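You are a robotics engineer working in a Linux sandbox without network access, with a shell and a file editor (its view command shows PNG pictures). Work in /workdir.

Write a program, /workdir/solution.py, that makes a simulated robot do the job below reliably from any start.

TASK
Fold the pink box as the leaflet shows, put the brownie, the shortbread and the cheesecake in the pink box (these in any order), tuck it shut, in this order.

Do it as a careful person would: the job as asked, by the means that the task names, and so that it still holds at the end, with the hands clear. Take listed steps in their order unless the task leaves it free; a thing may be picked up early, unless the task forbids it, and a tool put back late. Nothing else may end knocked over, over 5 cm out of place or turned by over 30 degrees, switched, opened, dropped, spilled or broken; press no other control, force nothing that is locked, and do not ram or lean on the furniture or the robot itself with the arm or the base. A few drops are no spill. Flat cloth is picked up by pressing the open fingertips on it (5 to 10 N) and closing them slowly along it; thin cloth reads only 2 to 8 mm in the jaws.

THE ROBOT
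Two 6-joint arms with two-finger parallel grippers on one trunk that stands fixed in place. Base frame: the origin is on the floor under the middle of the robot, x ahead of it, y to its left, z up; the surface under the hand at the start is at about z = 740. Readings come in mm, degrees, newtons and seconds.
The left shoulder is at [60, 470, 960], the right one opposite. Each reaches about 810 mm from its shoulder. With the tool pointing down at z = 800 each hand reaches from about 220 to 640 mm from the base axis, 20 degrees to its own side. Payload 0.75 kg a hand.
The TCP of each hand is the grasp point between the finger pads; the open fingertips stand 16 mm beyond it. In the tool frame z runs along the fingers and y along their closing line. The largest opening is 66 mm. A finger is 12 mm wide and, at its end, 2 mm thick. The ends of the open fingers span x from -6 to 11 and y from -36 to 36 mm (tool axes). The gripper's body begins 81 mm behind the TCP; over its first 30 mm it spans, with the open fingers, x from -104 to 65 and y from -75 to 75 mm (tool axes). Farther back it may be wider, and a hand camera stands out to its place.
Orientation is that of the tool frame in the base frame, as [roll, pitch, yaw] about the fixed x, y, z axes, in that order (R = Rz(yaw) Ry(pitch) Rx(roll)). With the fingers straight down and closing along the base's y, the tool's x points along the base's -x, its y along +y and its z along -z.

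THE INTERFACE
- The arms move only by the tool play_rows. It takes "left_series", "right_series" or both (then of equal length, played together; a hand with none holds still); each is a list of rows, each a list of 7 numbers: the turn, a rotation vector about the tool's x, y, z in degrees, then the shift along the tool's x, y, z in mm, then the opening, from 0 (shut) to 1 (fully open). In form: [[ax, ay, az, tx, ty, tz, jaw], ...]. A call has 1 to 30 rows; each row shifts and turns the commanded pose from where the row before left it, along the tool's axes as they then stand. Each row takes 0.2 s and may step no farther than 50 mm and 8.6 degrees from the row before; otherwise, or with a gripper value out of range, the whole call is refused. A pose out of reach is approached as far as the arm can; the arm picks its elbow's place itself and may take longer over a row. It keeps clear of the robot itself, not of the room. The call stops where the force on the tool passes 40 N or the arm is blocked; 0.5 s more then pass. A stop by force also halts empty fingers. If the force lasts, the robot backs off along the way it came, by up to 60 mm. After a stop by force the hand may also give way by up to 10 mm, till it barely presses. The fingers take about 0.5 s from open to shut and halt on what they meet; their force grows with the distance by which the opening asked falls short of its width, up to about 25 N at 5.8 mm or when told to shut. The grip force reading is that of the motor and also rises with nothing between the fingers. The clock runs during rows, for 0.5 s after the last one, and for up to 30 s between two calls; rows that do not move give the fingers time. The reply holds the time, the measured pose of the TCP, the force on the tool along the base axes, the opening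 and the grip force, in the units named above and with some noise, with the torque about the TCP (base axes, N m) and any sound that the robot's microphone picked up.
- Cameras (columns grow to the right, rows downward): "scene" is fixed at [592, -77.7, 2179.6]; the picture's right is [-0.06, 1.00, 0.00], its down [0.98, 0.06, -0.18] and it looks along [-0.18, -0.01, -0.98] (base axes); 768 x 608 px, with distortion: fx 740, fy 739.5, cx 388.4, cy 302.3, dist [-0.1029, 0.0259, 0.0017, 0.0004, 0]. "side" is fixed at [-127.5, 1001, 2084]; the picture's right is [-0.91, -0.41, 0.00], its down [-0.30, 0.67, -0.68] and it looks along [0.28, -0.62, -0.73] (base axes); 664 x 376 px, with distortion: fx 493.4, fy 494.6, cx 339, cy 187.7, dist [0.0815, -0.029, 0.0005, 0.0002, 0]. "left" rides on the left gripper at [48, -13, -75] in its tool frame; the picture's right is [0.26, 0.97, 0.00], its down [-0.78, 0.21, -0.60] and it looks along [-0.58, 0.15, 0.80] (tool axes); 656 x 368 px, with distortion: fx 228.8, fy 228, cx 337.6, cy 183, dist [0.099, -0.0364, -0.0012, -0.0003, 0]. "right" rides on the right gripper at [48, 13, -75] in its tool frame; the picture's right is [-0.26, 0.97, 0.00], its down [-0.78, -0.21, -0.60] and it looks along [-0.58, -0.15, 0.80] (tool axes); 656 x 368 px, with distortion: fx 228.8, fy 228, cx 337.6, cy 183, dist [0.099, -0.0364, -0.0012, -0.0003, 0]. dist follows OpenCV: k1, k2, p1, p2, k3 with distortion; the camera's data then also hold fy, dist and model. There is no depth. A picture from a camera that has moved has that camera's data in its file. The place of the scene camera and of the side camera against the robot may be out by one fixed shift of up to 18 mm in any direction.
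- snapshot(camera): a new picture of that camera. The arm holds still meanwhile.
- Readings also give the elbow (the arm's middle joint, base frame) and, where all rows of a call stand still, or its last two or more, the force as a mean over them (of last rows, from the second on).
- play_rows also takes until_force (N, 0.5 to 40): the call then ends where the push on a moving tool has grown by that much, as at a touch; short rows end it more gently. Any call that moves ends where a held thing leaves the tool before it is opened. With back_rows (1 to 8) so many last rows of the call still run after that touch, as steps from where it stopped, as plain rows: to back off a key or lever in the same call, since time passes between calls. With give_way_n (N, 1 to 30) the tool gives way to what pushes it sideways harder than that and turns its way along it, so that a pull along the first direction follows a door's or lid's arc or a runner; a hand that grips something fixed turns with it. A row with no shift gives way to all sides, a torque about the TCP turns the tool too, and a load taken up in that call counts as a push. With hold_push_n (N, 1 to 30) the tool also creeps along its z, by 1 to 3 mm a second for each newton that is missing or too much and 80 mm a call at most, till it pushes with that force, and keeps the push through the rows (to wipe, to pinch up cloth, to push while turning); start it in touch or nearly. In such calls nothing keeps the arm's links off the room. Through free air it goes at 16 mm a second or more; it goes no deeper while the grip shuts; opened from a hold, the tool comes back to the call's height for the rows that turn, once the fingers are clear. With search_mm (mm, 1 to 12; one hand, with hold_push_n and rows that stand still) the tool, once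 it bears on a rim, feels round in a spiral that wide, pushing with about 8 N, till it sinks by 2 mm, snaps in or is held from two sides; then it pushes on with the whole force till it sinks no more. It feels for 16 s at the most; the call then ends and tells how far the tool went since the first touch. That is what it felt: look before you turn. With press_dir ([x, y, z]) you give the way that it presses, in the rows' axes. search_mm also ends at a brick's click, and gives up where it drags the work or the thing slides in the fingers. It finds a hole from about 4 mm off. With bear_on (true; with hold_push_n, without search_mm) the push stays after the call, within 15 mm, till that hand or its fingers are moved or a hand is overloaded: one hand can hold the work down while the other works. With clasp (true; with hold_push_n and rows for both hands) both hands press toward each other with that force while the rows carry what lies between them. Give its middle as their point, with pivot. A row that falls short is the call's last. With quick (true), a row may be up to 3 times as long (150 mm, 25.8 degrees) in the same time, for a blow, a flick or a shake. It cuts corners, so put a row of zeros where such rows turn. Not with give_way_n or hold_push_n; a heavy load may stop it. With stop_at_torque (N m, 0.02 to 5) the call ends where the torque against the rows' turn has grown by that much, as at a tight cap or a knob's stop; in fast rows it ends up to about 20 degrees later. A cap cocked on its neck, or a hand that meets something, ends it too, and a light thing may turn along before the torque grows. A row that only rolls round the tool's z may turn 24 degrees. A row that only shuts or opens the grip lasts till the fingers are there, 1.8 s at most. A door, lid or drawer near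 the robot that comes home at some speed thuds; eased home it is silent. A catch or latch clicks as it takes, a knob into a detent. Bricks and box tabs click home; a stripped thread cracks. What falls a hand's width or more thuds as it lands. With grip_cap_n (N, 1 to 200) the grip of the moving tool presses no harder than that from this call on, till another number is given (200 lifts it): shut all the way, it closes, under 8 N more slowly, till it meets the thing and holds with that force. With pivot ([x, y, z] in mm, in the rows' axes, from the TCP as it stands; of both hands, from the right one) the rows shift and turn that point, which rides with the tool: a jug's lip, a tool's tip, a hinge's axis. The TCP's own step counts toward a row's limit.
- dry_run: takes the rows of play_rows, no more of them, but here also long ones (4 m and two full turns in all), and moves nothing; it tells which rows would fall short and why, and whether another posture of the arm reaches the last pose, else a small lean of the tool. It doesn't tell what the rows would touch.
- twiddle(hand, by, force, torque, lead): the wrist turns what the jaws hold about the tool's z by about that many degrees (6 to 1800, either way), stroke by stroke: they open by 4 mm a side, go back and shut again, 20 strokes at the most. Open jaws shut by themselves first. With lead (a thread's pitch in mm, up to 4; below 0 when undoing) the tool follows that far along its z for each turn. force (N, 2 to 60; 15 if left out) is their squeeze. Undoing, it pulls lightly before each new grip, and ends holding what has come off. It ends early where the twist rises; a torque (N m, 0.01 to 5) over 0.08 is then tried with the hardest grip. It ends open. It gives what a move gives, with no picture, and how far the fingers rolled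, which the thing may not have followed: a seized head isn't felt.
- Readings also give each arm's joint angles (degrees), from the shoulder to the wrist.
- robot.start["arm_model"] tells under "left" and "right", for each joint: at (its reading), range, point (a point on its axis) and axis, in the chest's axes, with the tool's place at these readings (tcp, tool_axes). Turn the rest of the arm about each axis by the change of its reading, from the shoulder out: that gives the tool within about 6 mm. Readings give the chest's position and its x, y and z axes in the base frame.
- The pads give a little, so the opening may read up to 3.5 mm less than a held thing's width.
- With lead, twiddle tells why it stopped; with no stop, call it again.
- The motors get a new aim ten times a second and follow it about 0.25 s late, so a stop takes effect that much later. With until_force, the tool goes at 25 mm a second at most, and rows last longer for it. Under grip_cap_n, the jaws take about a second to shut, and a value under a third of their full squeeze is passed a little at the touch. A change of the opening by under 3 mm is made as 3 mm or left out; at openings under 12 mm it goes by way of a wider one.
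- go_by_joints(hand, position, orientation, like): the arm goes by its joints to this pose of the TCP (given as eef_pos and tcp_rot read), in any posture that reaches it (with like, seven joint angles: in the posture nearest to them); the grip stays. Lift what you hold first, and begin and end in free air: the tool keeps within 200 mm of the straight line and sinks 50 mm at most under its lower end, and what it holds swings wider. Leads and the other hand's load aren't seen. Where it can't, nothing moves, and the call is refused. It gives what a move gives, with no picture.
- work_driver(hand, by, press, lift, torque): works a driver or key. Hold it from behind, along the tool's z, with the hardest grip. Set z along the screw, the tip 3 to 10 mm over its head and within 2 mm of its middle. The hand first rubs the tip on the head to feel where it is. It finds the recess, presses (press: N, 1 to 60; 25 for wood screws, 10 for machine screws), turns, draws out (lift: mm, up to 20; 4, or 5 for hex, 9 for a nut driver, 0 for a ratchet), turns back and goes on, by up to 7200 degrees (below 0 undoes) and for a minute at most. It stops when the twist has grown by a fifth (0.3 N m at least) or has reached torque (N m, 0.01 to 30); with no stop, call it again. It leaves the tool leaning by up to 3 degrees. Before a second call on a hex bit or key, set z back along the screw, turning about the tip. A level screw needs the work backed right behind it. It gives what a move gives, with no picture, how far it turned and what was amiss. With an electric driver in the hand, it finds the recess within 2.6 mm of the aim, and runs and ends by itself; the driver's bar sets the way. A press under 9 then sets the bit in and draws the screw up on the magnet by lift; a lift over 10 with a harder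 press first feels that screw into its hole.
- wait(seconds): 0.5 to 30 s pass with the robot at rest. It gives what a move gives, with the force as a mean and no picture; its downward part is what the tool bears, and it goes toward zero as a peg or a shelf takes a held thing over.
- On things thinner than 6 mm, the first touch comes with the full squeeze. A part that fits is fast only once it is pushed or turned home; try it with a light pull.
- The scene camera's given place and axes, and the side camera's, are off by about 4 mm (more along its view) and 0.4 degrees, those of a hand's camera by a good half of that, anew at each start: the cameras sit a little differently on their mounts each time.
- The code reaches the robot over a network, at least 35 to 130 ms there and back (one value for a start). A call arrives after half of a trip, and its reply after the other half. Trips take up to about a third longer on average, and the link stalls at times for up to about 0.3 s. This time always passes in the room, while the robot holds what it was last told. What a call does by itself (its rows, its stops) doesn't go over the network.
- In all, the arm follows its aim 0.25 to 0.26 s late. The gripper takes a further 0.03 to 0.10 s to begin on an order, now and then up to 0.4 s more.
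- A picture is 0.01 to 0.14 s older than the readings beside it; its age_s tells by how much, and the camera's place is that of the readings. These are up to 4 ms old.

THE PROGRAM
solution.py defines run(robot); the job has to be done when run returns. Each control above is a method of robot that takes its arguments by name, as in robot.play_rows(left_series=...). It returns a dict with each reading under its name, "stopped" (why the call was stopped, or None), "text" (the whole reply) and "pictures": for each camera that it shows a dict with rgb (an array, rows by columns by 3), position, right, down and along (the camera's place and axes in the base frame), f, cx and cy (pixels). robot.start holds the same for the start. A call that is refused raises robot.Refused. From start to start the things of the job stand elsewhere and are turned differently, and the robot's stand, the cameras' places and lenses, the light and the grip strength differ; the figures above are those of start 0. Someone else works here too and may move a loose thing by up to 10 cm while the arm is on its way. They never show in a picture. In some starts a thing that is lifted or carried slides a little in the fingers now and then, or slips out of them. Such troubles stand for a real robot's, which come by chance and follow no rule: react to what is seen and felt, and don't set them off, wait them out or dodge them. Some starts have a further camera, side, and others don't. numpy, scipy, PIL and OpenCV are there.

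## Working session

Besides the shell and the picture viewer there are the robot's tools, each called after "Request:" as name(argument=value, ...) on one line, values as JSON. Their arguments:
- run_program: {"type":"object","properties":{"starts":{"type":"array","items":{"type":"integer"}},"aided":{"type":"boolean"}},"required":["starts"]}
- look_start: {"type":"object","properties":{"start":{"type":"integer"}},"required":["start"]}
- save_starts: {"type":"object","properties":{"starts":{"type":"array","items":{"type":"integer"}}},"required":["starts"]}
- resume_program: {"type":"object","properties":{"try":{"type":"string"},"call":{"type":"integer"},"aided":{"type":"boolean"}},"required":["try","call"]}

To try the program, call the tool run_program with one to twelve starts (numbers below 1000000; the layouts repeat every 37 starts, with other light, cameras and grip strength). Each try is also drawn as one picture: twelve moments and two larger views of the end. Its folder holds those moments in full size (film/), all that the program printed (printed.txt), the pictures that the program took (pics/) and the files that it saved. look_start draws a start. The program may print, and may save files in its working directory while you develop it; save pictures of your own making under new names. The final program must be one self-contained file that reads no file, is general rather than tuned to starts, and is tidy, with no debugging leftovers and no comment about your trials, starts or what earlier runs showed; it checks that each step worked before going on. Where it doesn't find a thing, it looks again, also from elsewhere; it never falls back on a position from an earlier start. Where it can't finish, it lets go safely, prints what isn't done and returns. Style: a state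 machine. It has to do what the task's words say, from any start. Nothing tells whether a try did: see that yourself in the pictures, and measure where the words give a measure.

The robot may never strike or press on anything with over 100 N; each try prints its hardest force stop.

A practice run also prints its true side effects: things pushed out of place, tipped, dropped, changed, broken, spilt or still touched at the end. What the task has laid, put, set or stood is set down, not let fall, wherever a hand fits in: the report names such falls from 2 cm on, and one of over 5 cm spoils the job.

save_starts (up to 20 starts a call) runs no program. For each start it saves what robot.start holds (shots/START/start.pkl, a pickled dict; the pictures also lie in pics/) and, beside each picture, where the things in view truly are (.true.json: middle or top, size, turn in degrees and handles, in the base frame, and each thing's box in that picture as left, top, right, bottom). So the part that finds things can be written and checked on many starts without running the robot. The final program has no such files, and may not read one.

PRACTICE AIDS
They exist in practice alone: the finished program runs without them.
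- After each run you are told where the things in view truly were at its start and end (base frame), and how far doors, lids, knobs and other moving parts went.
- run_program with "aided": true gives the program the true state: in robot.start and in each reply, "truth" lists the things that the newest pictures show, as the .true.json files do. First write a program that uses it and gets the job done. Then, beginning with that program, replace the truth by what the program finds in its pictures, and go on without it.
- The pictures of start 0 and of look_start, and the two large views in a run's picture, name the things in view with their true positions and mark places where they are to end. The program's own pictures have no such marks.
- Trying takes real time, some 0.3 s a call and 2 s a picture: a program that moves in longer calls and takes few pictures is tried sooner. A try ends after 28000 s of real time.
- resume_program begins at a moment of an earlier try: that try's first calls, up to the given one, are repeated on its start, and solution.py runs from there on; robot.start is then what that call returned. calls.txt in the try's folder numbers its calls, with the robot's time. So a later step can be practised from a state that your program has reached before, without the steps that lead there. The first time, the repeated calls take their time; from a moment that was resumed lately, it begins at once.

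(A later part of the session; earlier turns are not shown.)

```bash
cd /workdir; cat src/g_strokes.py
```

```text
# ------------------------------------------------------------------------------------------------ the strokes
HINGE = np.array([0, CARD / 2])
FIRM = 200                                      # a grip without a cap


def sprung(angle):
    """Where a crease comes to rest after it was held at this angle."""
    return .62 * angle - 4


def slope(angles, name):
    """A panel's angle to the table."""
    return sum(angles[part] for part in (('front', 'rim', 'inner') if name == 'inner' else (name,)))


def chain(*links):
    """The point that lies at the end of these (length, angle) links from a crease."""
    return HINGE + sum(polar(*link) for link in links)


def outer_face(angle):
    return polar(CARD / 2, angle - 90)


class Section:
    """Hand poses in an upright plane across a panel's crease, with the jaws closing in that plane.

    Points and forces are (outward, up) from the foot of the crease. `side` picks the way that the camera faces,
    and the fingers point `lean` degrees that way."""

    def __init__(self, name, along, side, lean=0.):
        panel = PANELS[name]
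        self.origin = panel.pivot * (1, 1, 0) + along * abs(panel.out[[1, 0, 2]])
        self.out, self.side, self.lean = panel.out, side, lean

    def at(self, point, tilt, gap, finger=0., force=(0, 0)):
        """The hand's top leans outward by `tilt`. The fingertip at `point` is `finger` outward of the middle."""
        pose = hand(self.origin + point[0] * self.out + point[1] * Z, heading(-self.out) - 90 * self.side,
                    self.lean, tilt * self.side, -finger * self.side)
        return Point(pose, gap, force[0] * self.out + force[1] * Z)

    def outer(self, point, tilt, gap, force=(0, 0)):
        return self.at(point, tilt, gap, gap / 2, force)

    def inner(self, point, tilt, gap, force=(0, 0)):
        return self.at(point, tilt, gap, -gap / 2, force)


def across_card(angles, name, spot, down, flip, slant):
    """Hand pose with the fingertips on both faces of a panel, at `spot` of the blank and pointing along `down`."""
    z, y = Rz(slant) @ np.r_[down, 0.], flip * Z
    return unfolded(angles)[name] @ frame((*spot, CARD / 2), np.stack([np.cross(y, z), y, z], 1)) @ frame(-4 * X)


def pinch(do, arm, at):
    """Pinches card. `at(lift, gap)` is the hand drawn back by `lift` from the pinch."""
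    do.reach(arm, at(32, 30))
    do.move(arm, [at(0, 30), at(0, 0)], step=10, rest=2, grip=FIRM)
    if do.width(arm, CARD) < .8:
        raise Trouble('the %s hand missed the card' % arm.name)


def let_go(do, arm, at):
    do.move(arm, [at(0, 0), at(0, 28), at(0, 28), at(0, 28), at(45, 28)], step=12)


def on_wall(do, name, along, side, lean):
    """A pinch from above on a standing wall."""
    cut, angle = Section(name, along, side, lean), do.angles[name]
    return lambda lift, gap: cut.at(chain((27 + lift, angle)), 90 - angle, gap)


def pin(do, arm, pose, gap, force):
    do.reach(arm, Point(raised(pose, 12), gap))
    do.move(arm, [raised(pose, 1), Point(pose, gap, -force * Z)], step=4)
    do.bear(arm)


def unpin(do, arm, pose):
    do.move(arm, [pose, raised(pose, 7), raised(pose, 14)], step=7)


def drag(do, spot, looks, lean, to):
    """Slides the blank under the open fingertips."""
    pose = hand((*spot, CARD), looks, lean)
    pin(do, do.right, pose, WIDE, 13)
    do.slide(do.right, to)
    unpin(do, do.right, pose)


def swivel(do, lean):
    """Turns the flat blank square to the table, about the left hand's fingertips."""
    def pivot():
        return hand((0, 0, CARD), -60 - place_of(do.place)[2], lean)

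    pin(do, do.left, pivot(), 0, 11)
    drag(do, (-210, -30), 0, 0, on_table(*do.place[:2, 3], 90))
    unpin(do, do.left, pivot())


def carry(do, arm, name, along, side, lean, to):
    """Slides the box by one of its walls."""
    at = on_wall(do, name, along, side, lean)
    pinch(do, arm, at)
    do.slide(arm, to)
    let_go(do, arm, at)


def prise(do, name, along, side, lean):
    """Lifts a low panel's edge: one finger pins the card behind the crease, the other bears on the cut edge,
    and the hand rocks back over the first."""
    arm, cut, flat = do.right, Section(name, along, side, lean), slope(do.angles, name) < 5
    width = INNER if name == 'inner' else PANELS[name].width
    span, press, top = min(64, width + 16), 20, 44
    level = np.degrees(CARD / span)

    def pinning(tilt, gap, force=(0, 0), lift=0, held=span):
        return cut.at((width - span - 3, CARD + lift), tilt, gap, -held / 2, force)

    do.reach(arm, cut.outer((width + 8, 12), 6, span))
    do.move(arm, [cut.outer((width + 8, 1), 6, span), cut.outer((width + 8, 0), 6, span, (0, -3)),
                  cut.outer((width - 3, 0), 6, span, (-3, -3)), pinning(level, span, (-3, -6)),
                  pinning(level, span, (-3, -press))], step=4)
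    do.bear(arm)
    tilts = [level] * 3 + list(sweep(level, -.75, .25)) if flat else sweep(level, 1, .25)
    do.move(arm, [pinning(tilt, span - 18, (-6, -press)) for tilt in tilts], grip=12 if flat else 9)
    gap = do.width(arm, span) - 14
    for tilt in sweep(-12, -top, 8):
        do.bear(arm)
        held = do.width(arm, span - 3) - 1
        do.move(arm, [pinning(tilt, gap, (-6, -press), held=held)], turn=4, rest=12 * flat)
    do.wait(6)
    do.move(arm, [pinning(-top, gap, (0, -6), held=held), pinning(-top, WIDE, (0, -3)), pinning(-top, WIDE, (0, -3)),
                  pinning(-top, WIDE, lift=6), pinning(-top / 2, WIDE, lift=50)], step=12)


def scoop(do, name, along, side, lean, slant, top):
    """Slips a finger under a lifted edge, `slant` steeper than the panel, pinches the panel and bends it to `top`."""
    arm, cut, start = do.right, Section(name, along, side, lean), max(10, slope(do.angles, name))
    entry, span = min(85, start + slant), np.interp(slant, (30, 50), (32, 44))
    lag = 5 if name == 'inner' else np.interp(start, (10, 25), (.3 * slant, 0))      # a short grip leaves it slanted

    def edge(angle):
        if name != 'inner':
            return chain((PANELS[name].width, angle))
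        front = np.interp(angle, (start, top - lag), (0, 6))
        return chain((WALL, front), (RIM, (angle + front) / 2), (INNER, angle)) - (WALL + RIM, 0)

    lip = edge(start) + outer_face(start)
    depth = min(24, (lip[1] - min(2.5, lip[1] / 4)) / sin(entry))
    inside, z = lip - polar(depth, entry) + (-3, .5)

    def under(out, gap, lift=0.):
        return cut.outer((out, z + lift), 90 - entry, gap)

    def holding(angle, gap=0, lift=0):
        return cut.at(edge(angle - lag) - polar(depth, angle) + (0, lift), 90 - angle, gap)

    do.reach(arm, under(lip[0] + 11, span, 12))
    do.move(arm, [under(lip[0] + 11, span), under(lip[0] + 4, span)], step=4)
    do.settle(arm)
    do.move(arm, [under(inside, span)] + [under(inside, gap) for gap in sweep(span, 20, 2)], step=4, grip=FIRM)
    do.move(arm, [Point(between(under(inside, 20).pose, holding(entry).pose, t), max(0, 20 - 26 * t))
                  for t in sweep(.1, 1, .1)], step=10, rest=2)
    if do.width(arm, CARD) < .8:
        raise Trouble('the %s slipped out of the pinch' % name)
    do.move(arm, [holding(angle) for angle in sweep(entry, top, 5)], step=10)
    do.wait(10)
    rest = sprung(top - lag) + lag - (8 if name == 'inner' else 0)
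    do.move(arm, [holding(angle) for angle in sweep(top - 7, rest, 7)]
            + [holding(rest, 26), holding(rest, 26), holding(rest, 26, 45)], step=14)


def flatten(do, name, along, side, lean):
    """Lays a standing wing nearly flat on the lid, so that it springs back no farther than upright."""
    arm, cut, press = do.right, Section(name, along, side, lean), 20
    inside = np.clip(56.5 - PANELS[name].width * cos(do.angles[name]), 38, 52)

    def pinning(tilt, gap, force=press, lift=0):
        return cut.inner((-inside, CARD + lift), -tilt, gap, (0, -force))

    way = [pinning(tilt, min(WIDE, inside * gap))
           for tilt, gap in ((15, 1.3), (26, 1.2), (34, 1.08), (38, .89), (37, .72), (32, .6), (22, .51))]
    do.reach(arm, pinning(3, WIDE, 0, 14))
    do.move(arm, [pinning(3, WIDE, 0, 1), pinning(3, WIDE, press - 5)], step=4, grip=FIRM)
    for part in (way[:1], way[1:3], way[3:5]):
        do.move(arm, part, turn=3, rest=1)
        do.bear(arm)
    do.move(arm, way[5:], turn=2, rest=3)
    do.wait(10)
    do.move(arm, [pinning(tilt, inside * gap, press - 5) for tilt, gap in ((32, .6), (35, .8), (32, 1.1))]
            + [pinning(20, WIDE, press - 5), pinning(12, WIDE, 0), pinning(12, WIDE, 0, 10), pinning(12, WIDE, 0, 55)],
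            step=12)


def turn_ear(do, name, flip, slant, top):
    """Pinches an ear from above and swings it in to `top`."""
    u, v = PANELS[name].out[0], PANELS[PANELS[name].parent].out[1]

    def holding(angle, lift=0, gap=0):
        spot = (u * 137, v * (123 + lift))
        return Point(across_card({**do.angles, name: angle}, name, spot, (0, -v), flip, slant), gap)

    pinch(do, do.right, partial(holding, do.angles[name]))
    do.move(do.right, [holding(angle) for angle in sweep(do.angles[name], top, 6)], step=12)
    do.wait(10)
    do.move(do.right, [holding(angle) for angle in sweep(top - 7, sprung(top), 7)], step=14)
    let_go(do, do.right, partial(holding, sprung(top)))


def steadied(do, stroke, across):
    """Does a stroke with the right hand while the left one holds the base down."""
    pose = hand((22, across, CARD), 180, 24)
    pin(do, do.left, pose, WIDE, 14)
    stroke(do)
    unpin(do, do.left, pose)
    do.move(do.left, [raised(pose, 70)])


def lift_front(do):
    """Lifts the front wall off the table by the standing inner wall."""
    cut = Section('front', 68, -1, 8)
    start, bend, top, rest = do.angles['front'], do.angles['rim'] + do.angles['inner'], 50, 23

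    def holding(front, inner, lift=0, gap=0, force=(0, 0)):
        return cut.at(chain((WALL + RIM, front), (INNER - 22 + lift, inner)), 90 - inner, gap, 0, force)

    pinch(do, do.left, partial(holding, start, start + bend))
    do.move(do.left, [holding(front, np.interp(front, (start, top), (start + bend, 102)), force=polar(3, front + 90))
                      for front in sweep(start, top, 5)], step=10)
    do.wait(4)
    let_go(do, do.left, partial(holding, rest, rest + bend))
    return rest


def on_rim(along, z, force=0, u=105):
    """The shut right hand, with a finger's flank level over the rim of the front wall."""
    return Point(hand((u, along, z), 270, 0, 61), 0, -force * Z)


def bear_on_rim(do, along):
    do.reach(do.right, on_rim(along, 105, u=20))
    do.move(do.right, [on_rim(along, 80, u=90)])
    do.reach(do.right, on_rim(along, 70))
    do.move(do.right, [on_rim(along, 60), on_rim(along, 57, 10)], step=3, rest=3)


def leave_rim(do, along):
    do.move(do.right, [on_rim(along, z) for z in (54, 62, 80)], step=4)


def press_rim(do, along):
    """Presses the rolled front wall down till its tabs click home."""
    bear_on_rim(do, along)
    for force in (26, 33, 28, 35):
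        if not do.latched:
            do.move(do.right, [on_rim(along, 51, force)], step=3, rest=20)
    leave_rim(do, along)


def lock_front(do):
    """Raises the front wall, rolls the inner wall over it and presses the tabs into their slots."""
    left, right, cut = do.left, do.right, Section('front', 68, -1, 10)

    def under(front, force=0):
        return cut.outer(chain((46, front)) + outer_face(front), 38, WIDE, polar(force, front + 90))

    def rolling(bend):
        """One fingertip stays low behind the front wall while the other one takes the inner wall round."""
        rim, low, push = (np.interp(bend, (64, 106, 140), part) for part in ((3, 8, 18), (36, 35, 29), (2, 4, 6)))
        across = (2, low) - chain((WALL, 89), (RIM, 89 + rim), (34, 89 + bend)) - outer_face(89 + bend)
        return cut.outer((2, low), max(0, -heading(across)), norm(across), (-2, -push))

    def squeezing(gap, lift=0):
        return Section('front', 66, -1, 24).at((-3.1, 28 + lift), 0, gap)

    base, bent = hand((-39, -30, CARD), -6, 24), do.angles['rim'] + do.angles['inner']
    pin(do, right, base, 33, 16)
    if do.angles['front'] < 60:
        front = do.angles['front'] if do.angles['front'] > 18 else lift_front(do)
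        beside = polar(58, front) + (12, -16)
        beside[1] = max(1, beside[1])
        do.reach(left, cut.outer(beside + (15, 15), 38, WIDE))
        do.move(left, [cut.outer(beside + (6, 0), 38, WIDE), under(front - 8)]
                + [under(angle, 3) for angle in sweep(front - 3, 89, 4)], step=8)
    else:
        do.reach(left, cut.outer((14, 56), 38, WIDE))
        do.move(left, [cut.outer((10, 46), 38, WIDE), under(89, 3)], step=6)
    do.move(left, [cut.outer((2, z), 54, WIDE, (-2, 0)) for z in (45, 36)], step=4, turn=4, rest=2)
    do.move(left, [rolling(bend) for bend in sweep(max(55, min(bent, 110) - 10), 146, 5)], step=4, turn=3, rest=3)
    do.wait(5)
    do.move(left, [cut.at((-3.1, 30), 0, 0, 0, (0, -4))], step=3, rest=6)
    for _ in range(5):
        if do.width(left, 8) > 8.4:
            do.wait(4)
    if not 5 < do.width(left, 8) < 12:
        do.move(left, [cut.at((-3.1, 30), 0, WIDE), cut.at((-20, 100), 20, WIDE)], step=8, rest=2)
        raise Trouble('the inner wall did not roll over')
    do.move(left, [cut.at((-3.1, 30), 0, 18), squeezing(18), squeezing(0)], turn=3, rest=10)
    unpin(do, right, base)
    do.move(right, [raised(base, 95)])
    bear_on_rim(do, -45)
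    for _ in range(3):
        if not do.latched:
            do.move(right, [on_rim(-45, 52, 28)], step=3, rest=4)
            for grip in (12, 8, 5, 3):                            # the lighter the pinch, the farther the wall sinks
                do.move(left, [squeezing(0)], rest=15, grip=grip)
            do.move(right, [on_rim(-45, 51, 33)], step=3, rest=8)
    do.move(left, [squeezing(WIDE)], rest=3)
    if not do.latched:
        do.wait(6)
    do.move(left, [squeezing(WIDE, 60)], step=12)
    leave_rim(do, -45)


def lid_point(back, lid, along=LID):
    """A point of the lid's outer face, in a section across the back wall's crease."""
    return chain((WALL, back), (along, back + lid)) + outer_face(back + lid)


def lift_lid(do):
    """Lifts the flat lid by a wing, so that a finger can get under it."""
    def holding(back, lift=0, gap=0, force=0):
        pose = across_card({**do.angles, 'back': back, 'lid': 0}, 'near wing', (-250, 108 + lift), (0, -1), -1, 22)
        return Point(pose, gap, force * np.array([sin(back) - 2 * cos(back), 0, 2 * sin(back) + cos(back)]))

    pinch(do, do.right, partial(holding, do.angles['back'] + .8 * do.angles['lid']))
    do.move(do.right, [holding(back, force=1) for back in sweep(do.angles['back'], 45, 3)], step=14)
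    do.wait(8)
    do.move(do.right, [holding(back) for back in sweep(45, 14, 4)], step=14)
    let_go(do, do.right, partial(holding, 14))


def raise_back(do):
    """Pushes the lid and the back wall up from below, a little past upright."""
    cut, start = Section('back', 0, 1, -8), do.angles['back'] + .8 * do.angles['lid']

    def under(back, away=(0, 0)):
        out, up = lid_point(back, 0) - polar(20, max(45, back))
        return cut.outer(np.add((out, max(4, up)), away), 45, WIDE)

    do.reach(do.right, under(start, (46, 8)))
    do.move(do.right, [under(start, (40, 0)), under(start)], step=10)
    do.move(do.right, [under(back) for back in sweep(start, 96, 3)], step=14)
    do.wait(10)
    do.move(do.right, [under(back) for back in sweep(92, 36, 4)] + [under(36, (50, -15))], step=14)


def front_stick(point, force=(0, 0), tilt=45):
    """The shut left hand, reaching in over the front wall."""
    return Section('front', 0, -1, 10).at(point, tilt, 0, 2, force)


def brace_front(do):
    do.reach(do.left, front_stick((12, 30)))
    do.move(do.left, [front_stick((3.4, 28))], step=4)


def unbrace_front(do):
    do.move(do.left, [front_stick((14, 32)), front_stick((68, 70))], step=10)


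def bend_lid(do):
    """Brings the lid nearly down once, so that it stays bent over."""
    cut, start = Section('back', 0, 1, -8), do.angles['back'] + .8 * do.angles['lid']

    def behind(back, lid, away=(0, 0)):
        tilt = np.interp(lid, (40, 80), (46, 40))
        return cut.at(lid_point(back, lid) - polar(25, max(116 - tilt, back + lid)) + away, tilt, 0, -2)

    brace_front(do)
    do.reach(do.right, behind(start, 0, (40, 0)))
    do.move(do.right, [behind(back, 0) for back in sweep(start - 2, 88, 3)], step=12)
    do.move(do.right, [behind(88, lid) for lid in sweep(0, 60, 2)], step=10)
    unbrace_front(do)
    do.move(do.right, [behind(88, lid) for lid in sweep(60, 82, 2)], step=10)
    do.wait(10)
    do.move(do.right, [behind(88, lid) for lid in sweep(80, 0, 3)] + [behind(88, 0, (35, 10))], step=12)


def tuck(do):
    """The right hand sits astride the back corner and brings the lid down; the left one folds the flap inside."""
    left, right, cut = do.left, do.right, Section('back', 0, 1, -8)
    flap, top = do.angles['flap'], 112

    def astride(lid, away=(0, 0)):
        low, along = np.array([CARD / 2, 43.]), polar(1, 90 + lid)
        to_hinge = low - lid_point(90, lid, 0)
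        high = (to_hinge @ along + np.sqrt((to_hinge @ along) ** 2 - to_hinge @ to_hinge + WIDE ** 2)) * along
        push = (-2 * (lid > 58), 0)
        return cut.outer(low + away, min(50, 180 - heading(high - to_hinge)), WIDE, push)

    def on_flap(lid, bend, away=(0, 0)):
        out, up = chain((WALL, 90), (LID, 90 + lid), (33, 90 + lid + bend)) + outer_face(90 + lid + bend)
        return front_stick(np.add((-out - 2 * 96.6, up), away), (-.05 * (bend - flap) * (not any(away)), 0))

    def lower(lids, step):
        do.move(right, [astride(lid) for lid in lids], step=step)
        do.settle(right)

    brace_front(do)
    do.reach(right, astride(0, (85, 0)))
    do.move(right, [astride(0, (30, 0))], step=8)
    lower([0, *sweep(44, 58, 2)], 6)
    unbrace_front(do)
    lower(sweep(58, 71, 1), 6)
    do.move(left, [on_flap(71, flap, (45, 15))], step=20)
    do.move(left, [on_flap(71, flap, (10, 8))], step=10, rest=2)
    do.settle(left)
    do.move(left, [on_flap(71, bend) for bend in sweep(flap, top, 5)], step=4, rest=2)
    lids = sweep(72, 78, 1)
    do.together({left: [on_flap(lid, top) for lid in lids], right: [astride(lid) for lid in lids]}, step=10)
    lower([78], 6)
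    lower(sweep(79, 83, 1), 6)
    do.move(left, [on_flap(78, top, away) for away in ((6, 2), (28, 14), (60, 50))], step=5)
    do.move(right, [astride(83, away)._replace(force=(0, 0, 0)) for away in ((10, 15), (40, 70))], step=8)


def press_lid(do):
    """Presses the lid down level with the rim."""
    def at(z):
        return front_stick((-25, z), tilt=20)

    do.reach(do.left, at(90))
    do.move(do.left, [at(70), at(51)], step=4, rest=10)
    do.move(do.left, [at(60), at(95)], step=6)


def cake_grasps(name):
    """Ways to take a cake, as (awkwardness, hand pose in the cake's frame, opening), the plainest first."""
    length, width, _ = CAKES[name]
    choices = product(range(0, 360, 90 if length == width else 180), (0, 8, -8),
                      (0, 15, 30, 40, 46, -15, -30, -38), (0, 10, -10))
    for awkwardness, turn, skew, lean, along in sorted(
            (max(lean, -1.3 * lean) + 2 * abs(skew) + 1.5 * abs(along), turn, skew, lean, along)
            for turn, skew, lean, along in choices):
        tip = Rz(turn) @ (along * X + 10 * sin(lean) * Rz(skew) @ X) + 3.5 * Z
        yield awkwardness, hand(tip, turn + skew, lean), WIDE if skew else min(WIDE, width + 16)


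def hover(do, arm, name, point):
    do.reach(arm, point)
    if not do.sees(arm, name):
        raise Trouble('the %s is no longer there' % name)


def move_cake(do, arm, name, grasp, gap, to):
    """Takes a cake in a light grip, carries it low and sets it down at `to`."""
    width, goal = CAKES[name][1], inv(do.place) @ to @ grasp
    hover(do, arm, name, Point(raised(grasp, 34), gap))
    do.move(arm, [grasp], step=8, rest=1)
    do.move(arm, [Point(grasp, width + 7)] * 7 + [Point(grasp, 0)], rest=12, grip=3)
    try:
        do.convey(arm, grasp, goal)
        held = do.width(arm, width) > width - 13
        if held:
            do.move(arm, [raised(goal, 8), raised(goal, .5)], step=6, rest=2)
    except Trouble:
        do.convey(arm, inv(do.place) @ arm.goal, grasp)
        do.move(arm, [grasp, Point(grasp, gap), raised(grasp, 60)], step=8)
        raise
    if not held:
        raise Trouble('the %s slipped out of the fingers' % name)
    do.move(arm, [Point(raised(goal, .5), width + 8)], rest=3)
    do.move(arm, [raised(goal, 25), raised(goal, 75)], step=14)


def cake_hooks(name, outward):
    """Hand poses (cake's frame) with the fingertips just behind a cake, as seen along the heading `outward`."""
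    own, z = shell(cake_block(name), 4), CAKES[name][2] - 10
    for aside, swerve, lean in product((0, 12, -12, 24, -24), (0, 15, -15), (25, 35, 45)):
        poses = [hand(Rz(outward + swerve) @ (ahead, aside, z), outward + swerve, lean) for ahead in range(84, 0, -3)]
        yield next((pose for pose, nearer in zip(poses, poses[1:]) if off_hand(own, nearer, 16) < 3.5), poses[-1])


def draw_cake(do, arm, name, hook, to):
    """Draws a cake that lies too far off for a sure grip over the table, toward `to`."""
    shift = (inv(do.place) @ to)[:3, 3]
    hover(do, arm, name, Point(raised(frame(.5 * shift) @ hook, 30), WIDE))
    do.reach(arm, Point(raised(hook, 22), 16))
    do.move(arm, [hook, frame(1.2 * shift) @ hook, raised(frame(shift) @ hook, 25)], step=5)
```

```bash
cd /workdir; cat src/a_geometry.py src/b_arm.py src/c_box.py
```

```text
"""Folds the pink box as the leaflet shows, puts the three cakes in it and tucks it shut.

The job is a state machine (class Job). Each state looks at the work, does one stroke on it and looks again;
it is left only when the pictures show that its step is done. Units: mm, degrees, newtons, seconds.
"""
import re
from collections import Counter, namedtuple
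from functools import partial
from itertools import product

import cv2
import numpy as np
from scipy.optimize import least_squares
from scipy.spatial.transform import Rotation

TABLE = 740.


class Trouble(Exception):
    """A stroke could not be finished."""


# ------------------------------------------------------------------------------------------------ geometry
inv, norm = np.linalg.inv, np.linalg.norm
X, Y, Z = np.eye(3)


def cos(angle):
    return np.cos(np.radians(angle))


def sin(angle):
    return np.sin(np.radians(angle))


def polar(length, angle):
    return length * np.array([cos(angle), sin(angle)])


def heading(vector):
    return np.degrees(np.arctan2(vector[1], vector[0]))


def wrap(angle, period=360.):
    return (angle + period / 2) % period - period / 2


def unit(vector):
    return vector / (norm(vector, axis=-1, keepdims=True) + 1e-12)


def sweep(start, end, step):
    """Values from start to end, both included, at most `step` apart."""
    return np.linspace(start, end, int(np.ceil(abs(end - start) / step)) + 1)


def rotm(degrees):
    return cv2.Rodrigues(np.radians(degrees, dtype=float))[0]


def rotvec(R):
    return np.degrees(Rotation.from_matrix(R).as_rotvec())


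def Ry(angle):
    c, s = cos(angle), sin(angle)
    return np.array([[c, 0, s], [0, 1, 0], [-s, 0, c]])


def Rz(angle):
    c, s = cos(angle), sin(angle)
    return np.array([[c, -s, 0], [s, c, 0], [0, 0, 1]])


def frame(p=(0, 0, 0), R=np.eye(3)):
    T = np.eye(4)
    T[:3, :3], T[:3, 3] = R, p
    return T


def on_table(x, y, turn):
    return frame((x, y, TABLE), Rz(turn))


def place_of(T):
    return np.array([T[0, 3], T[1, 3], heading(T[:, 0])])


def apply(T, points):
    return np.asarray(points, float) @ T[:3, :3].T + T[:3, 3]


def twist(x):
    return frame(x[:3], rotm(x[3:]))


def untwist(T):
    return np.r_[T[:3, 3], rotvec(T[:3, :3])]


def raised(T, height):
    return frame(height * Z) @ T


def between(A, B, t):
    return frame(A[:3, 3] + t * (B[:3, 3] - A[:3, 3]), A[:3, :3] @ rotm(t * rotvec(A[:3, :3].T @ B[:3, :3])))


def shell(bounds, step):
    """Points on the faces of a block."""
    grid = np.stack(np.meshgrid(*[sweep(low, high, step) for low, high in bounds], indexing='ij'), -1)
    outside = np.ones(grid.shape[:3], bool)
    outside[1:-1, 1:-1, 1:-1] = False
    return grid[outside]


def off_block(points, bounds):
    """Distance of each point from a block; negative inside it."""
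    low, high = np.array(bounds, float).T
    beyond = np.maximum(low - points, points - high)
    return norm(np.maximum(beyond, 0), axis=-1) + np.minimum(beyond.max(-1), 0)


# ------------------------------------------------------------------------------------------------ the robot
# Hand poses have the tool's axes and lie midway between the fingertips.
TIP = 16.                                       # fingertips beyond the TCP
WIDE = 66.                                      # largest opening
CHISEL = (-2., 10.3)                            # a fingertip's edge, along the tool's x
BODY = (((-30, 35), (-80, 80), (-118, -90)), ((35, 65), (-30, 30), (-115, -84)),
        ((-104, -30), (-25, 25), (-150, -100)), ((-35, 35), (-35, 35), (-250, -116)))
FINGER = np.array([(0, -2, 10.3, 0, 2), (45, -20, 21, 4, 24), (65, -28, 26, 2, 28), (88, -20, 20, 0, 25)])
BODY_POINTS = np.vstack([shell(block, 45) for block in BODY])
FINGER_POINTS = np.array([(x, y, -back) for back, *sizes in np.vstack([FINGER, FINGER[:2].mean(0)])
                          for x in sizes[:2] for y in sizes[2:]])

UPPER, FORE, WRIST = np.array([59.5, 0, 300.]), 300., 199.7 + TIP
Q_MIN = np.array([-175., -104, 2, -175, -105, -175])
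Q_MAX = np.array([175., 70, 178, 175, 126, 175])
FRICTION = np.array([.22, .6, .48, .2, .2, .2])           # dead band of each joint, degrees
STIFFNESS = np.array([90., 280, 240, 55, 100, 20])        # N m / rad

Point = namedtuple('Point', 'pose gap force', defaults=(None, (0, 0, 0)))
Aim = namedtuple('Aim', 'motors point lead')


def as_point(point):
    return point if isinstance(point, Point) else Point(point)


def hand(p, looks, lean=0., roll=0., finger=0.):
    """Pose with a fingertip's lowest corner at p. The camera faces the heading `looks`; the fingers point `lean`
    degrees toward that heading and `roll` degrees to its left. That fingertip lies `finger` left of the middle."""
    R = Rz(looks) @ rotm([roll, 0, 0]) @ Ry(-lean) @ np.diag([-1., 1, -1])
    return frame(p, R) @ frame((-np.interp(lean, (-4, 4), CHISEL), -finger, 0))


def hand_points(pose, gap):
    finger = FINGER_POINTS + gap / 2 * Y
    return apply(pose, np.vstack([BODY_POINTS, finger, finger * (1, -1, 1)]))


def off_hand(points, pose, gap):
    """Least distance of the points from the hand."""
    if not len(points):
        return np.inf
    p = apply(inv(pose), points)
    back, aside = -p[:, 2], abs(p[:, 1]) - gap / 2
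    x0, x1, y0, y1 = (np.interp(back, FINGER[:, 0], column) for column in FINGER.T[1:])
    beyond = np.stack([np.maximum(x0 - p[:, 0], p[:, 0] - x1), np.maximum(y0 - aside, aside - y1),
                       np.maximum(-back, back - 90)], 1)
    fingers = norm(np.maximum(beyond, 0), axis=1) + np.minimum(beyond.max(1), 0)
    return min(fingers.min(), *(off_block(p, block).min() for block in BODY))


class Arm:
    """One arm: its kinematics, its readings and what it was last told."""

    def __init__(self, name, start):
        self.name = name
        self.side = 1. if name == 'right' else -1.
        self.shoulder = np.array([60., -470 * self.side, 960.])
        self.offset = np.zeros(6)                   # true joint angles less the motors' readings
        self.bias = np.zeros(6)                     # how far the joints come to rest short of their aims
        self.gain = 1.                              # by which a downward push is asked for harder than it is meant
        self.read(start)
        self.given_mount = self.mount = inv(self.reading) @ camera_pose(start['pictures'][name])
        self.aim = Aim(self.reading, Point(self.pose, self.width), np.zeros(6))

    def read(self, reply):
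        R = Rotation.from_euler('xyz', reply[self.name + '_tcp_rot'], degrees=True).as_matrix()
        self.reading = frame(reply[self.name + '_eef_pos'], R) @ frame(TIP * Z)
        q = self.ik(self.reading)
        self.q = np.delete(np.array(reply[self.name + '_joint angles'], float), 2) if q is None else q
        self.width, self.push = reply[self.name + '_grip_width'], reply[self.name + '_force'][2]

    @property
    def pose(self):
        return self.fk(self.q + self.offset)

    @property
    def goal(self):
        return self.aim.point.pose

    def fk(self, q):
        turn = Rz(self.side * q[0])
        fore = turn @ Ry(q[1] + q[2])
        R = fore @ Rz(self.side * q[3]) @ Ry(q[4]) @ Rz(self.side * q[5])
        return frame(self.shoulder + turn @ Ry(q[1]) @ UPPER + FORE * fore[:, 2] + WRIST * R[:, 2], R)

    def ik(self, T):
        wrist = T[:3, 3] - WRIST * T[:3, 2] - self.shoulder
        upper = norm(UPPER)
        c = (wrist @ wrist - upper ** 2 - FORE ** 2) / (2 * upper * FORE)
        if abs(c) > 1:
            return None
        bend, crank = np.arccos(c), np.arctan2(UPPER[0], UPPER[2])
        lift = np.arctan2(norm(wrist[:2]), wrist[2]) - np.arctan2(FORE * np.sin(bend), upper + FORE * np.cos(bend))
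        q1, q2, q3 = heading(wrist), np.degrees(lift - crank), np.degrees(bend + crank)
        W = (Rz(q1) @ Ry(q2 + q3)).T @ T[:3, :3]
        q5 = np.degrees(np.arccos(np.clip(W[2, 2], -1, 1)))
        return np.array([self.side * q1, q2, q3, self.side * heading(W[:2, 2]), q5,
                         self.side * heading([-W[2, 0], W[2, 1]])])

    def room(self, T):
        """Degrees to the nearest joint limit or singular posture; negative where T is out of reach."""
        q = self.ik(T)
        if q is None:
            return -30.
        q = q - self.offset
        return min((q - Q_MIN).min(), (Q_MAX - q).min(), (q[2] - 20) / 2, q[4] - 8, 130 - abs(q[3]))

    def swing(self, A, B, step=6):
        """Poses from A to B with the joints turning evenly."""
        q0, q1 = self.ik(A), self.ik(B)
        if q0 is None or q1 is None:
            raise Trouble('the %s arm cannot reach that far' % self.name)
        return [self.fk(q0 + t * (q1 - q0)) for t in sweep(0, 1, step / (abs(q1 - q0).max() + 1))[1:]]

    def jacobian(self, q):
        """Motion of the hand (m, rad) per radian of each joint."""
        T = self.fk(q)
        nudged = [self.fk(q + .01 * joint) for joint in np.eye(6)]
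        return np.stack([np.r_[np.degrees(N[:3, 3] - T[:3, 3]) / 1000, rotvec(N[:3, :3] @ T[:3, :3].T)] / .01
                         for N in nudged], 1)

    def wind_up(self, q, force, lead):
        """Degrees by which the soft joints' aims must run ahead for the fingertips to press with this force."""
        if not np.any(force):
            return np.zeros(6)
        J = self.jacobian(q)
        firm = np.clip((-force[2] - 8) / 10, 0, 1)
        from_lead = np.linalg.solve(J.T, STIFFNESS * np.radians(lead))[2]
        return np.degrees(J[:3].T @ (force * (1, 1, self.gain) - firm * from_lead * Z) / STIFFNESS)

    def aims(self, way, step, turn):
        """The motors' aims along a way, in short steps. Each joint's aim leads by its dead band as it moves."""
        last, lead, q_last, aims = self.aim.point, self.aim.lead, self.ik(self.goal), []
        for point in map(as_point, way):
            gap, force = last.gap if point.gap is None else point.gap, np.array(point.force, float)
            change = point.pose - last.pose
            far = max(norm(change[:3, 3]), norm(change[:3, 3] - TIP * change[:3, 2]), norm(force - last.force))
            rows = max(far / step, norm(rotvec(last.pose[:3, :3].T @ point.pose[:3, :3])) / turn, .5)
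            for t in sweep(0, 1, 1.0001 / rows)[1:]:
                at = Point(between(last.pose, point.pose, t), last.gap + t * (gap - last.gap),
                           last.force + t * (force - last.force))
                q = self.ik(at.pose)
                if q is None or (q - self.offset > Q_MAX - 1).any() or (q - self.offset < Q_MIN + 1).any():
                    raise Trouble('the %s arm cannot reach that far' % self.name)
                if q_last is not None:
                    lead = np.clip(lead + 4 * (q - q_last), -FRICTION, FRICTION)
                motors = q - self.offset + self.bias + lead + self.wind_up(q, at.force, lead)
                aims.append(Aim(self.fk(motors), at, lead))
                q_last = q
            last = Point(point.pose, gap, force)
        return aims

    def correction(self):
        """An aim that takes up what the joints still miss their goal by."""
        wanted = self.ik(self.goal) - self.offset
        miss, lead = wanted - self.q, self.aim.lead
        lagging = (miss * lead > 0) & (abs(lead) > .8 * FRICTION)
        self.bias = self.bias + np.where(lagging, .6, .25) * np.clip(miss, -1, 1)
        lead = np.where(abs(miss) > .07, .85 * np.sign(miss) * FRICTION, .7 * lead)
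        return Aim(self.fk(wanted + self.bias + lead), self.aim.point, lead)

    def halt(self):
        """After a stop the robot aims at the pose that it reads."""
        self.aim = Aim(self.reading, Point(self.pose, self.aim.point.gap), np.zeros(6))

    def resume(self):
        """At rest in free air, the readings tell what the robot aims at."""
        self.aim = Aim(self.fk(self.q + self.bias + self.aim.lead), Point(self.pose, self.aim.point.gap), self.aim.lead)


class Rig:
    """Moves the arms through true hand poses (base frame) and takes pictures."""

    def __init__(self, robot):
        self.robot = robot
        self.left, self.right = self.arms = Arm('left', robot.start), Arm('right', robot.start)
        self.clicks = 0

    def other(self, arm):
        return self.left if arm is self.right else self.right

    def take(self, reply):
        for arm in self.arms:
            arm.read(reply)
        heard = re.search(r'heard:(.*)', reply['text'])
        self.clicks += heard.group(1).count('click') if heard else 0
        return reply

    def wait(self, seconds):
        self.take(self.robot.wait(seconds=seconds))

    def view(self, arm=None):
        """A picture from this arm's hand, or from the scene camera."""
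        name = arm.name if arm else 'scene'
        return View(self.robot.snapshot(camera=name)['pictures'][name], arm)

    @staticmethod
    def row(A, B):
        step = inv(A @ frame(-TIP * Z)) @ B @ frame(-TIP * Z)
        return np.r_[rotvec(step[:3, :3]), step[:3, 3]]

    def play(self, plans, **options):
        """Sends each arm's aims as rows. A call that ends only because a grip changed is taken up again."""
        count = max(map(len, plans.values()))
        todo = [{arm: plan[min(i, len(plan) - 1)] for arm, plan in plans.items()} for i in range(count)]
        while todo:
            series, done = {arm.name + '_series': [] for arm in plans}, [0]
            while len(done) <= 30 and done[-1] < len(todo):
                aims = todo[done[-1]]
                steps = np.array([self.row(arm.aim.motors, aim.motors) for arm, aim in aims.items()])
                parts = max(1, np.ceil(np.max(norm(steps.reshape(-1, 2, 3), axis=2) / (8.4, 48))))
                for arm, aim in aims.items():
                    motors = between(arm.aim.motors, aim.motors, 1 / parts)
                    opening = np.clip(aim.point.gap / WIDE, 0, 1)
                    series[arm.name + '_series'].append(np.r_[self.row(arm.aim.motors, motors), opening].tolist())
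                    arm.aim = aim._replace(motors=motors)
                done.append(done[-1] + int(parts == 1))
            stopped = self.take(self.robot.play_rows(**series, **options))['stopped']
            if stopped and 'left the tool' in stopped:
                row = re.search(r'row (\d+)', stopped)
                for arm in plans:
                    arm.aim = arm.aim._replace(motors=arm.reading)
                todo = todo[min(done[int(row.group(1)) if row else -1], len(todo) - 1):]
            elif stopped:
                for arm in plans:
                    arm.halt()
                raise Trouble(stopped.split(';')[0])
            else:
                todo = todo[done[-1]:]

    def move(self, ways, step=40., turn=7., rest=0, grip=None):
        """Each arm follows its way, by at most `step` and `turn` a row, and then stands for `rest` rows."""
        plans = {arm: arm.aims(list(way) + list(way[-1:]) * rest, step, turn) for arm, way in ways.items()}
        self.play(plans, **({} if grip is None else {'grip_cap_n': grip}))

    def bear(self, arm):
        """Makes up, or takes off, what the hand's downward push is out by."""
        meant = -arm.aim.point.force[2]
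        for _ in range(3):
            if abs(meant - arm.push) > 2.5:
                arm.gain = np.clip(arm.gain + .9 * (meant - arm.push) / meant, .6, 1.9)
                self.move({arm: [arm.aim.point]}, rest=2)

    def settle(self, arm, within=1.):
        for _ in range(4):
            if norm((arm.goal - arm.pose)[:3, 3]) > within:
                self.play({arm: [arm.correction()] * 2})


# ------------------------------------------------------------------------------------------------ the things
# Box frame: origin under the middle of the base, u (x) toward the front wall, v (y) across, z up. The box is
# worked with its front toward the left arm, so that the side at +v is the one near the robot.
CARD = 3.
WALL, RIM, INNER, LID = 51.1, 6.7, 48.9, 183.3          # from crease to crease, or to the free edge
CAKES = {'cheesecake': (65., 42., 23.), 'shortbread': (65., 40., 19.), 'brownie': (50., 50., 22.)}


class Panel:
    """A flat piece of the blank. It turns up about a crease through `pivot`, from which it lies toward `out`."""

    def __init__(self, parent, pivot, out, outline):
        self.parent, self.pivot, self.out = parent, np.r_[pivot, CARD / 2], np.r_[out, 0.]
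        outline = np.array(outline, np.float32)
        self.outline = (outline if cv2.contourArea(outline, True) > 0 else outline[::-1]).astype(float)
        self.face = np.insert(self.outline, 2, CARD / 2, 1)
        self.width = ((self.outline - pivot) @ out).max()
        spots = product(*map(partial(sweep, step=12), self.outline.min(0), self.outline.max(0)))
        self.points = np.array([(*spot, CARD / 2) for spot in spots if cv2.pointPolygonTest(outline, spot, True) > -3])

    def hinge(self, angle):
        R = rotm(angle * np.array([self.out[1], -self.out[0], 0]))
        return frame(self.pivot - R @ self.pivot, R)


def cut_blank():
    def mirrored(*half):
        return list(half) + [(u, -v) for u, v in half[::-1]]

    panels = {
        'base': Panel(None, (0, 0), (0, 0), mirrored((96.6, 91.5), (-96.6, 91.5))),
        'front': Panel('base', (96.6, 0), (1, 0), mirrored((147.7, 92), (96.6, 92))),
        'rim': Panel('front', (147.7, 0), (1, 0), mirrored((154.4, 88.5), (147.7, 88.5))),
        'inner': Panel('rim', (154.4, 0), (1, 0), mirrored((203.3, 86), (154.4, 88.5))),
        'back': Panel('base', (-96.6, 0), (-1, 0), mirrored((-96.6, 92), (-147.7, 92))),
        'lid': Panel('back', (-147.7, 0), (-1, 0), mirrored((-147.7, 87.2), (-331, 87.2))),
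        'flap': Panel('lid', (-331, 0), (-1, 0), mirrored((-331, 83), (-374.5, 70.5)))}
    side = np.array([(93.2, 91.5), (93.2, 142.7), (-93.2, 142.7), (-93.2, 91.5)])
    wing = np.array([(-155, 87.2), (-156, 95), (-162, 105), (-178, 118), (-202, 130.5), (-308, 130.5), (-325, 87.2)])
    ear = np.array([(93.2, 94.5), (152.3, 94.5), (152.3, 131), (132.5, 141), (93.2, 141)])
    for name, v in (('far', -1), ('near', 1)):
        panels[name + ' side'] = Panel('base', (0, 91.5 * v), (0, v), side * (1, v))
        panels[name + ' wing'] = Panel('lid', (0, 87.2 * v), (0, v), wing * (1, v))
        for end, u in (('front', 1), ('back', -1)):
            panels['%s %s ear' % (name, end)] = Panel(name + ' side', (93.2 * u, 0), (u, 0), ear * (u, v))
    return panels


PANELS = cut_blank()
CREASES = list(PANELS)[1:]
ROLLED = {'front': 90, 'rim': 80, 'inner': 99, 'near front ear': 90, 'far front ear': 90}       # the finished front
UNROLLED = {'front': 56, 'rim': 12, 'inner': 98, 'near front ear': 85, 'far front ear': 85}     # and sprung open again


def unfolded(angles):
    """Where each panel lies in the box frame, for these crease angles."""
    poses = {}
    for name, panel in PANELS.items():
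        poses[name] = poses[panel.parent] @ panel.hinge(angles.get(name, 0.)) if panel.parent else np.eye(4)
    return poses


def card_points(angles):
    return np.vstack([apply(pose, PANELS[name].points) for name, pose in unfolded(angles).items()])


def cake_block(name):
    length, width, height = CAKES[name]
    return (-length / 2, length / 2), (-width / 2, width / 2), (0, height)


class Room:
    """What is known of the box, of the cakes and of what the hands must keep clear of."""
    PLATFORM = ((-300, 180), (-800, 800), (0, 832))          # the robot's own stand

    def __init__(self):
        self.box = None                                      # pose of the box frame
        self.angles = dict.fromkeys(CREASES, 0.)
        self.expected = {}                                   # angles that a stroke should have left, not yet seen
        self.cakes = {}                                      # pose of each cake, at the middle of its foot
        self.leaflet = None                                  # pose of the middle of its foot, and half its width
        self.table_from = None                               # the table is known to reach this near the robot

    def shapes(self):
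        """The box's angles if the last stroke worked, and if it did not."""
        return [{**self.angles, **self.expected}] + [self.angles] * bool(self.expected)

    def standing_card(self):
        points = np.vstack([card_points(angles) for angles in self.shapes()])
        return apply(self.box, points[points[:, 2] > 7]) if self.box is not None else np.zeros((0, 3))

    def cake_points(self, but=None):
        return np.vstack([np.zeros((0, 3))] + [apply(pose, shell(cake_block(name), 8))
                                               for name, pose in self.cakes.items() if name != but])

    def off_leaflet(self, points):
        if self.leaflet is None:
            return np.inf
        pose, half = self.leaflet
        x, y, z = apply(inv(pose), points).T
        return np.max([.85 * (.6 * z - x), abs(y) - half, z - 300], 0).min()

    def off_fixtures(self, points):
        return min(off_block(points, self.PLATFORM).min(), self.off_leaflet(points))
```

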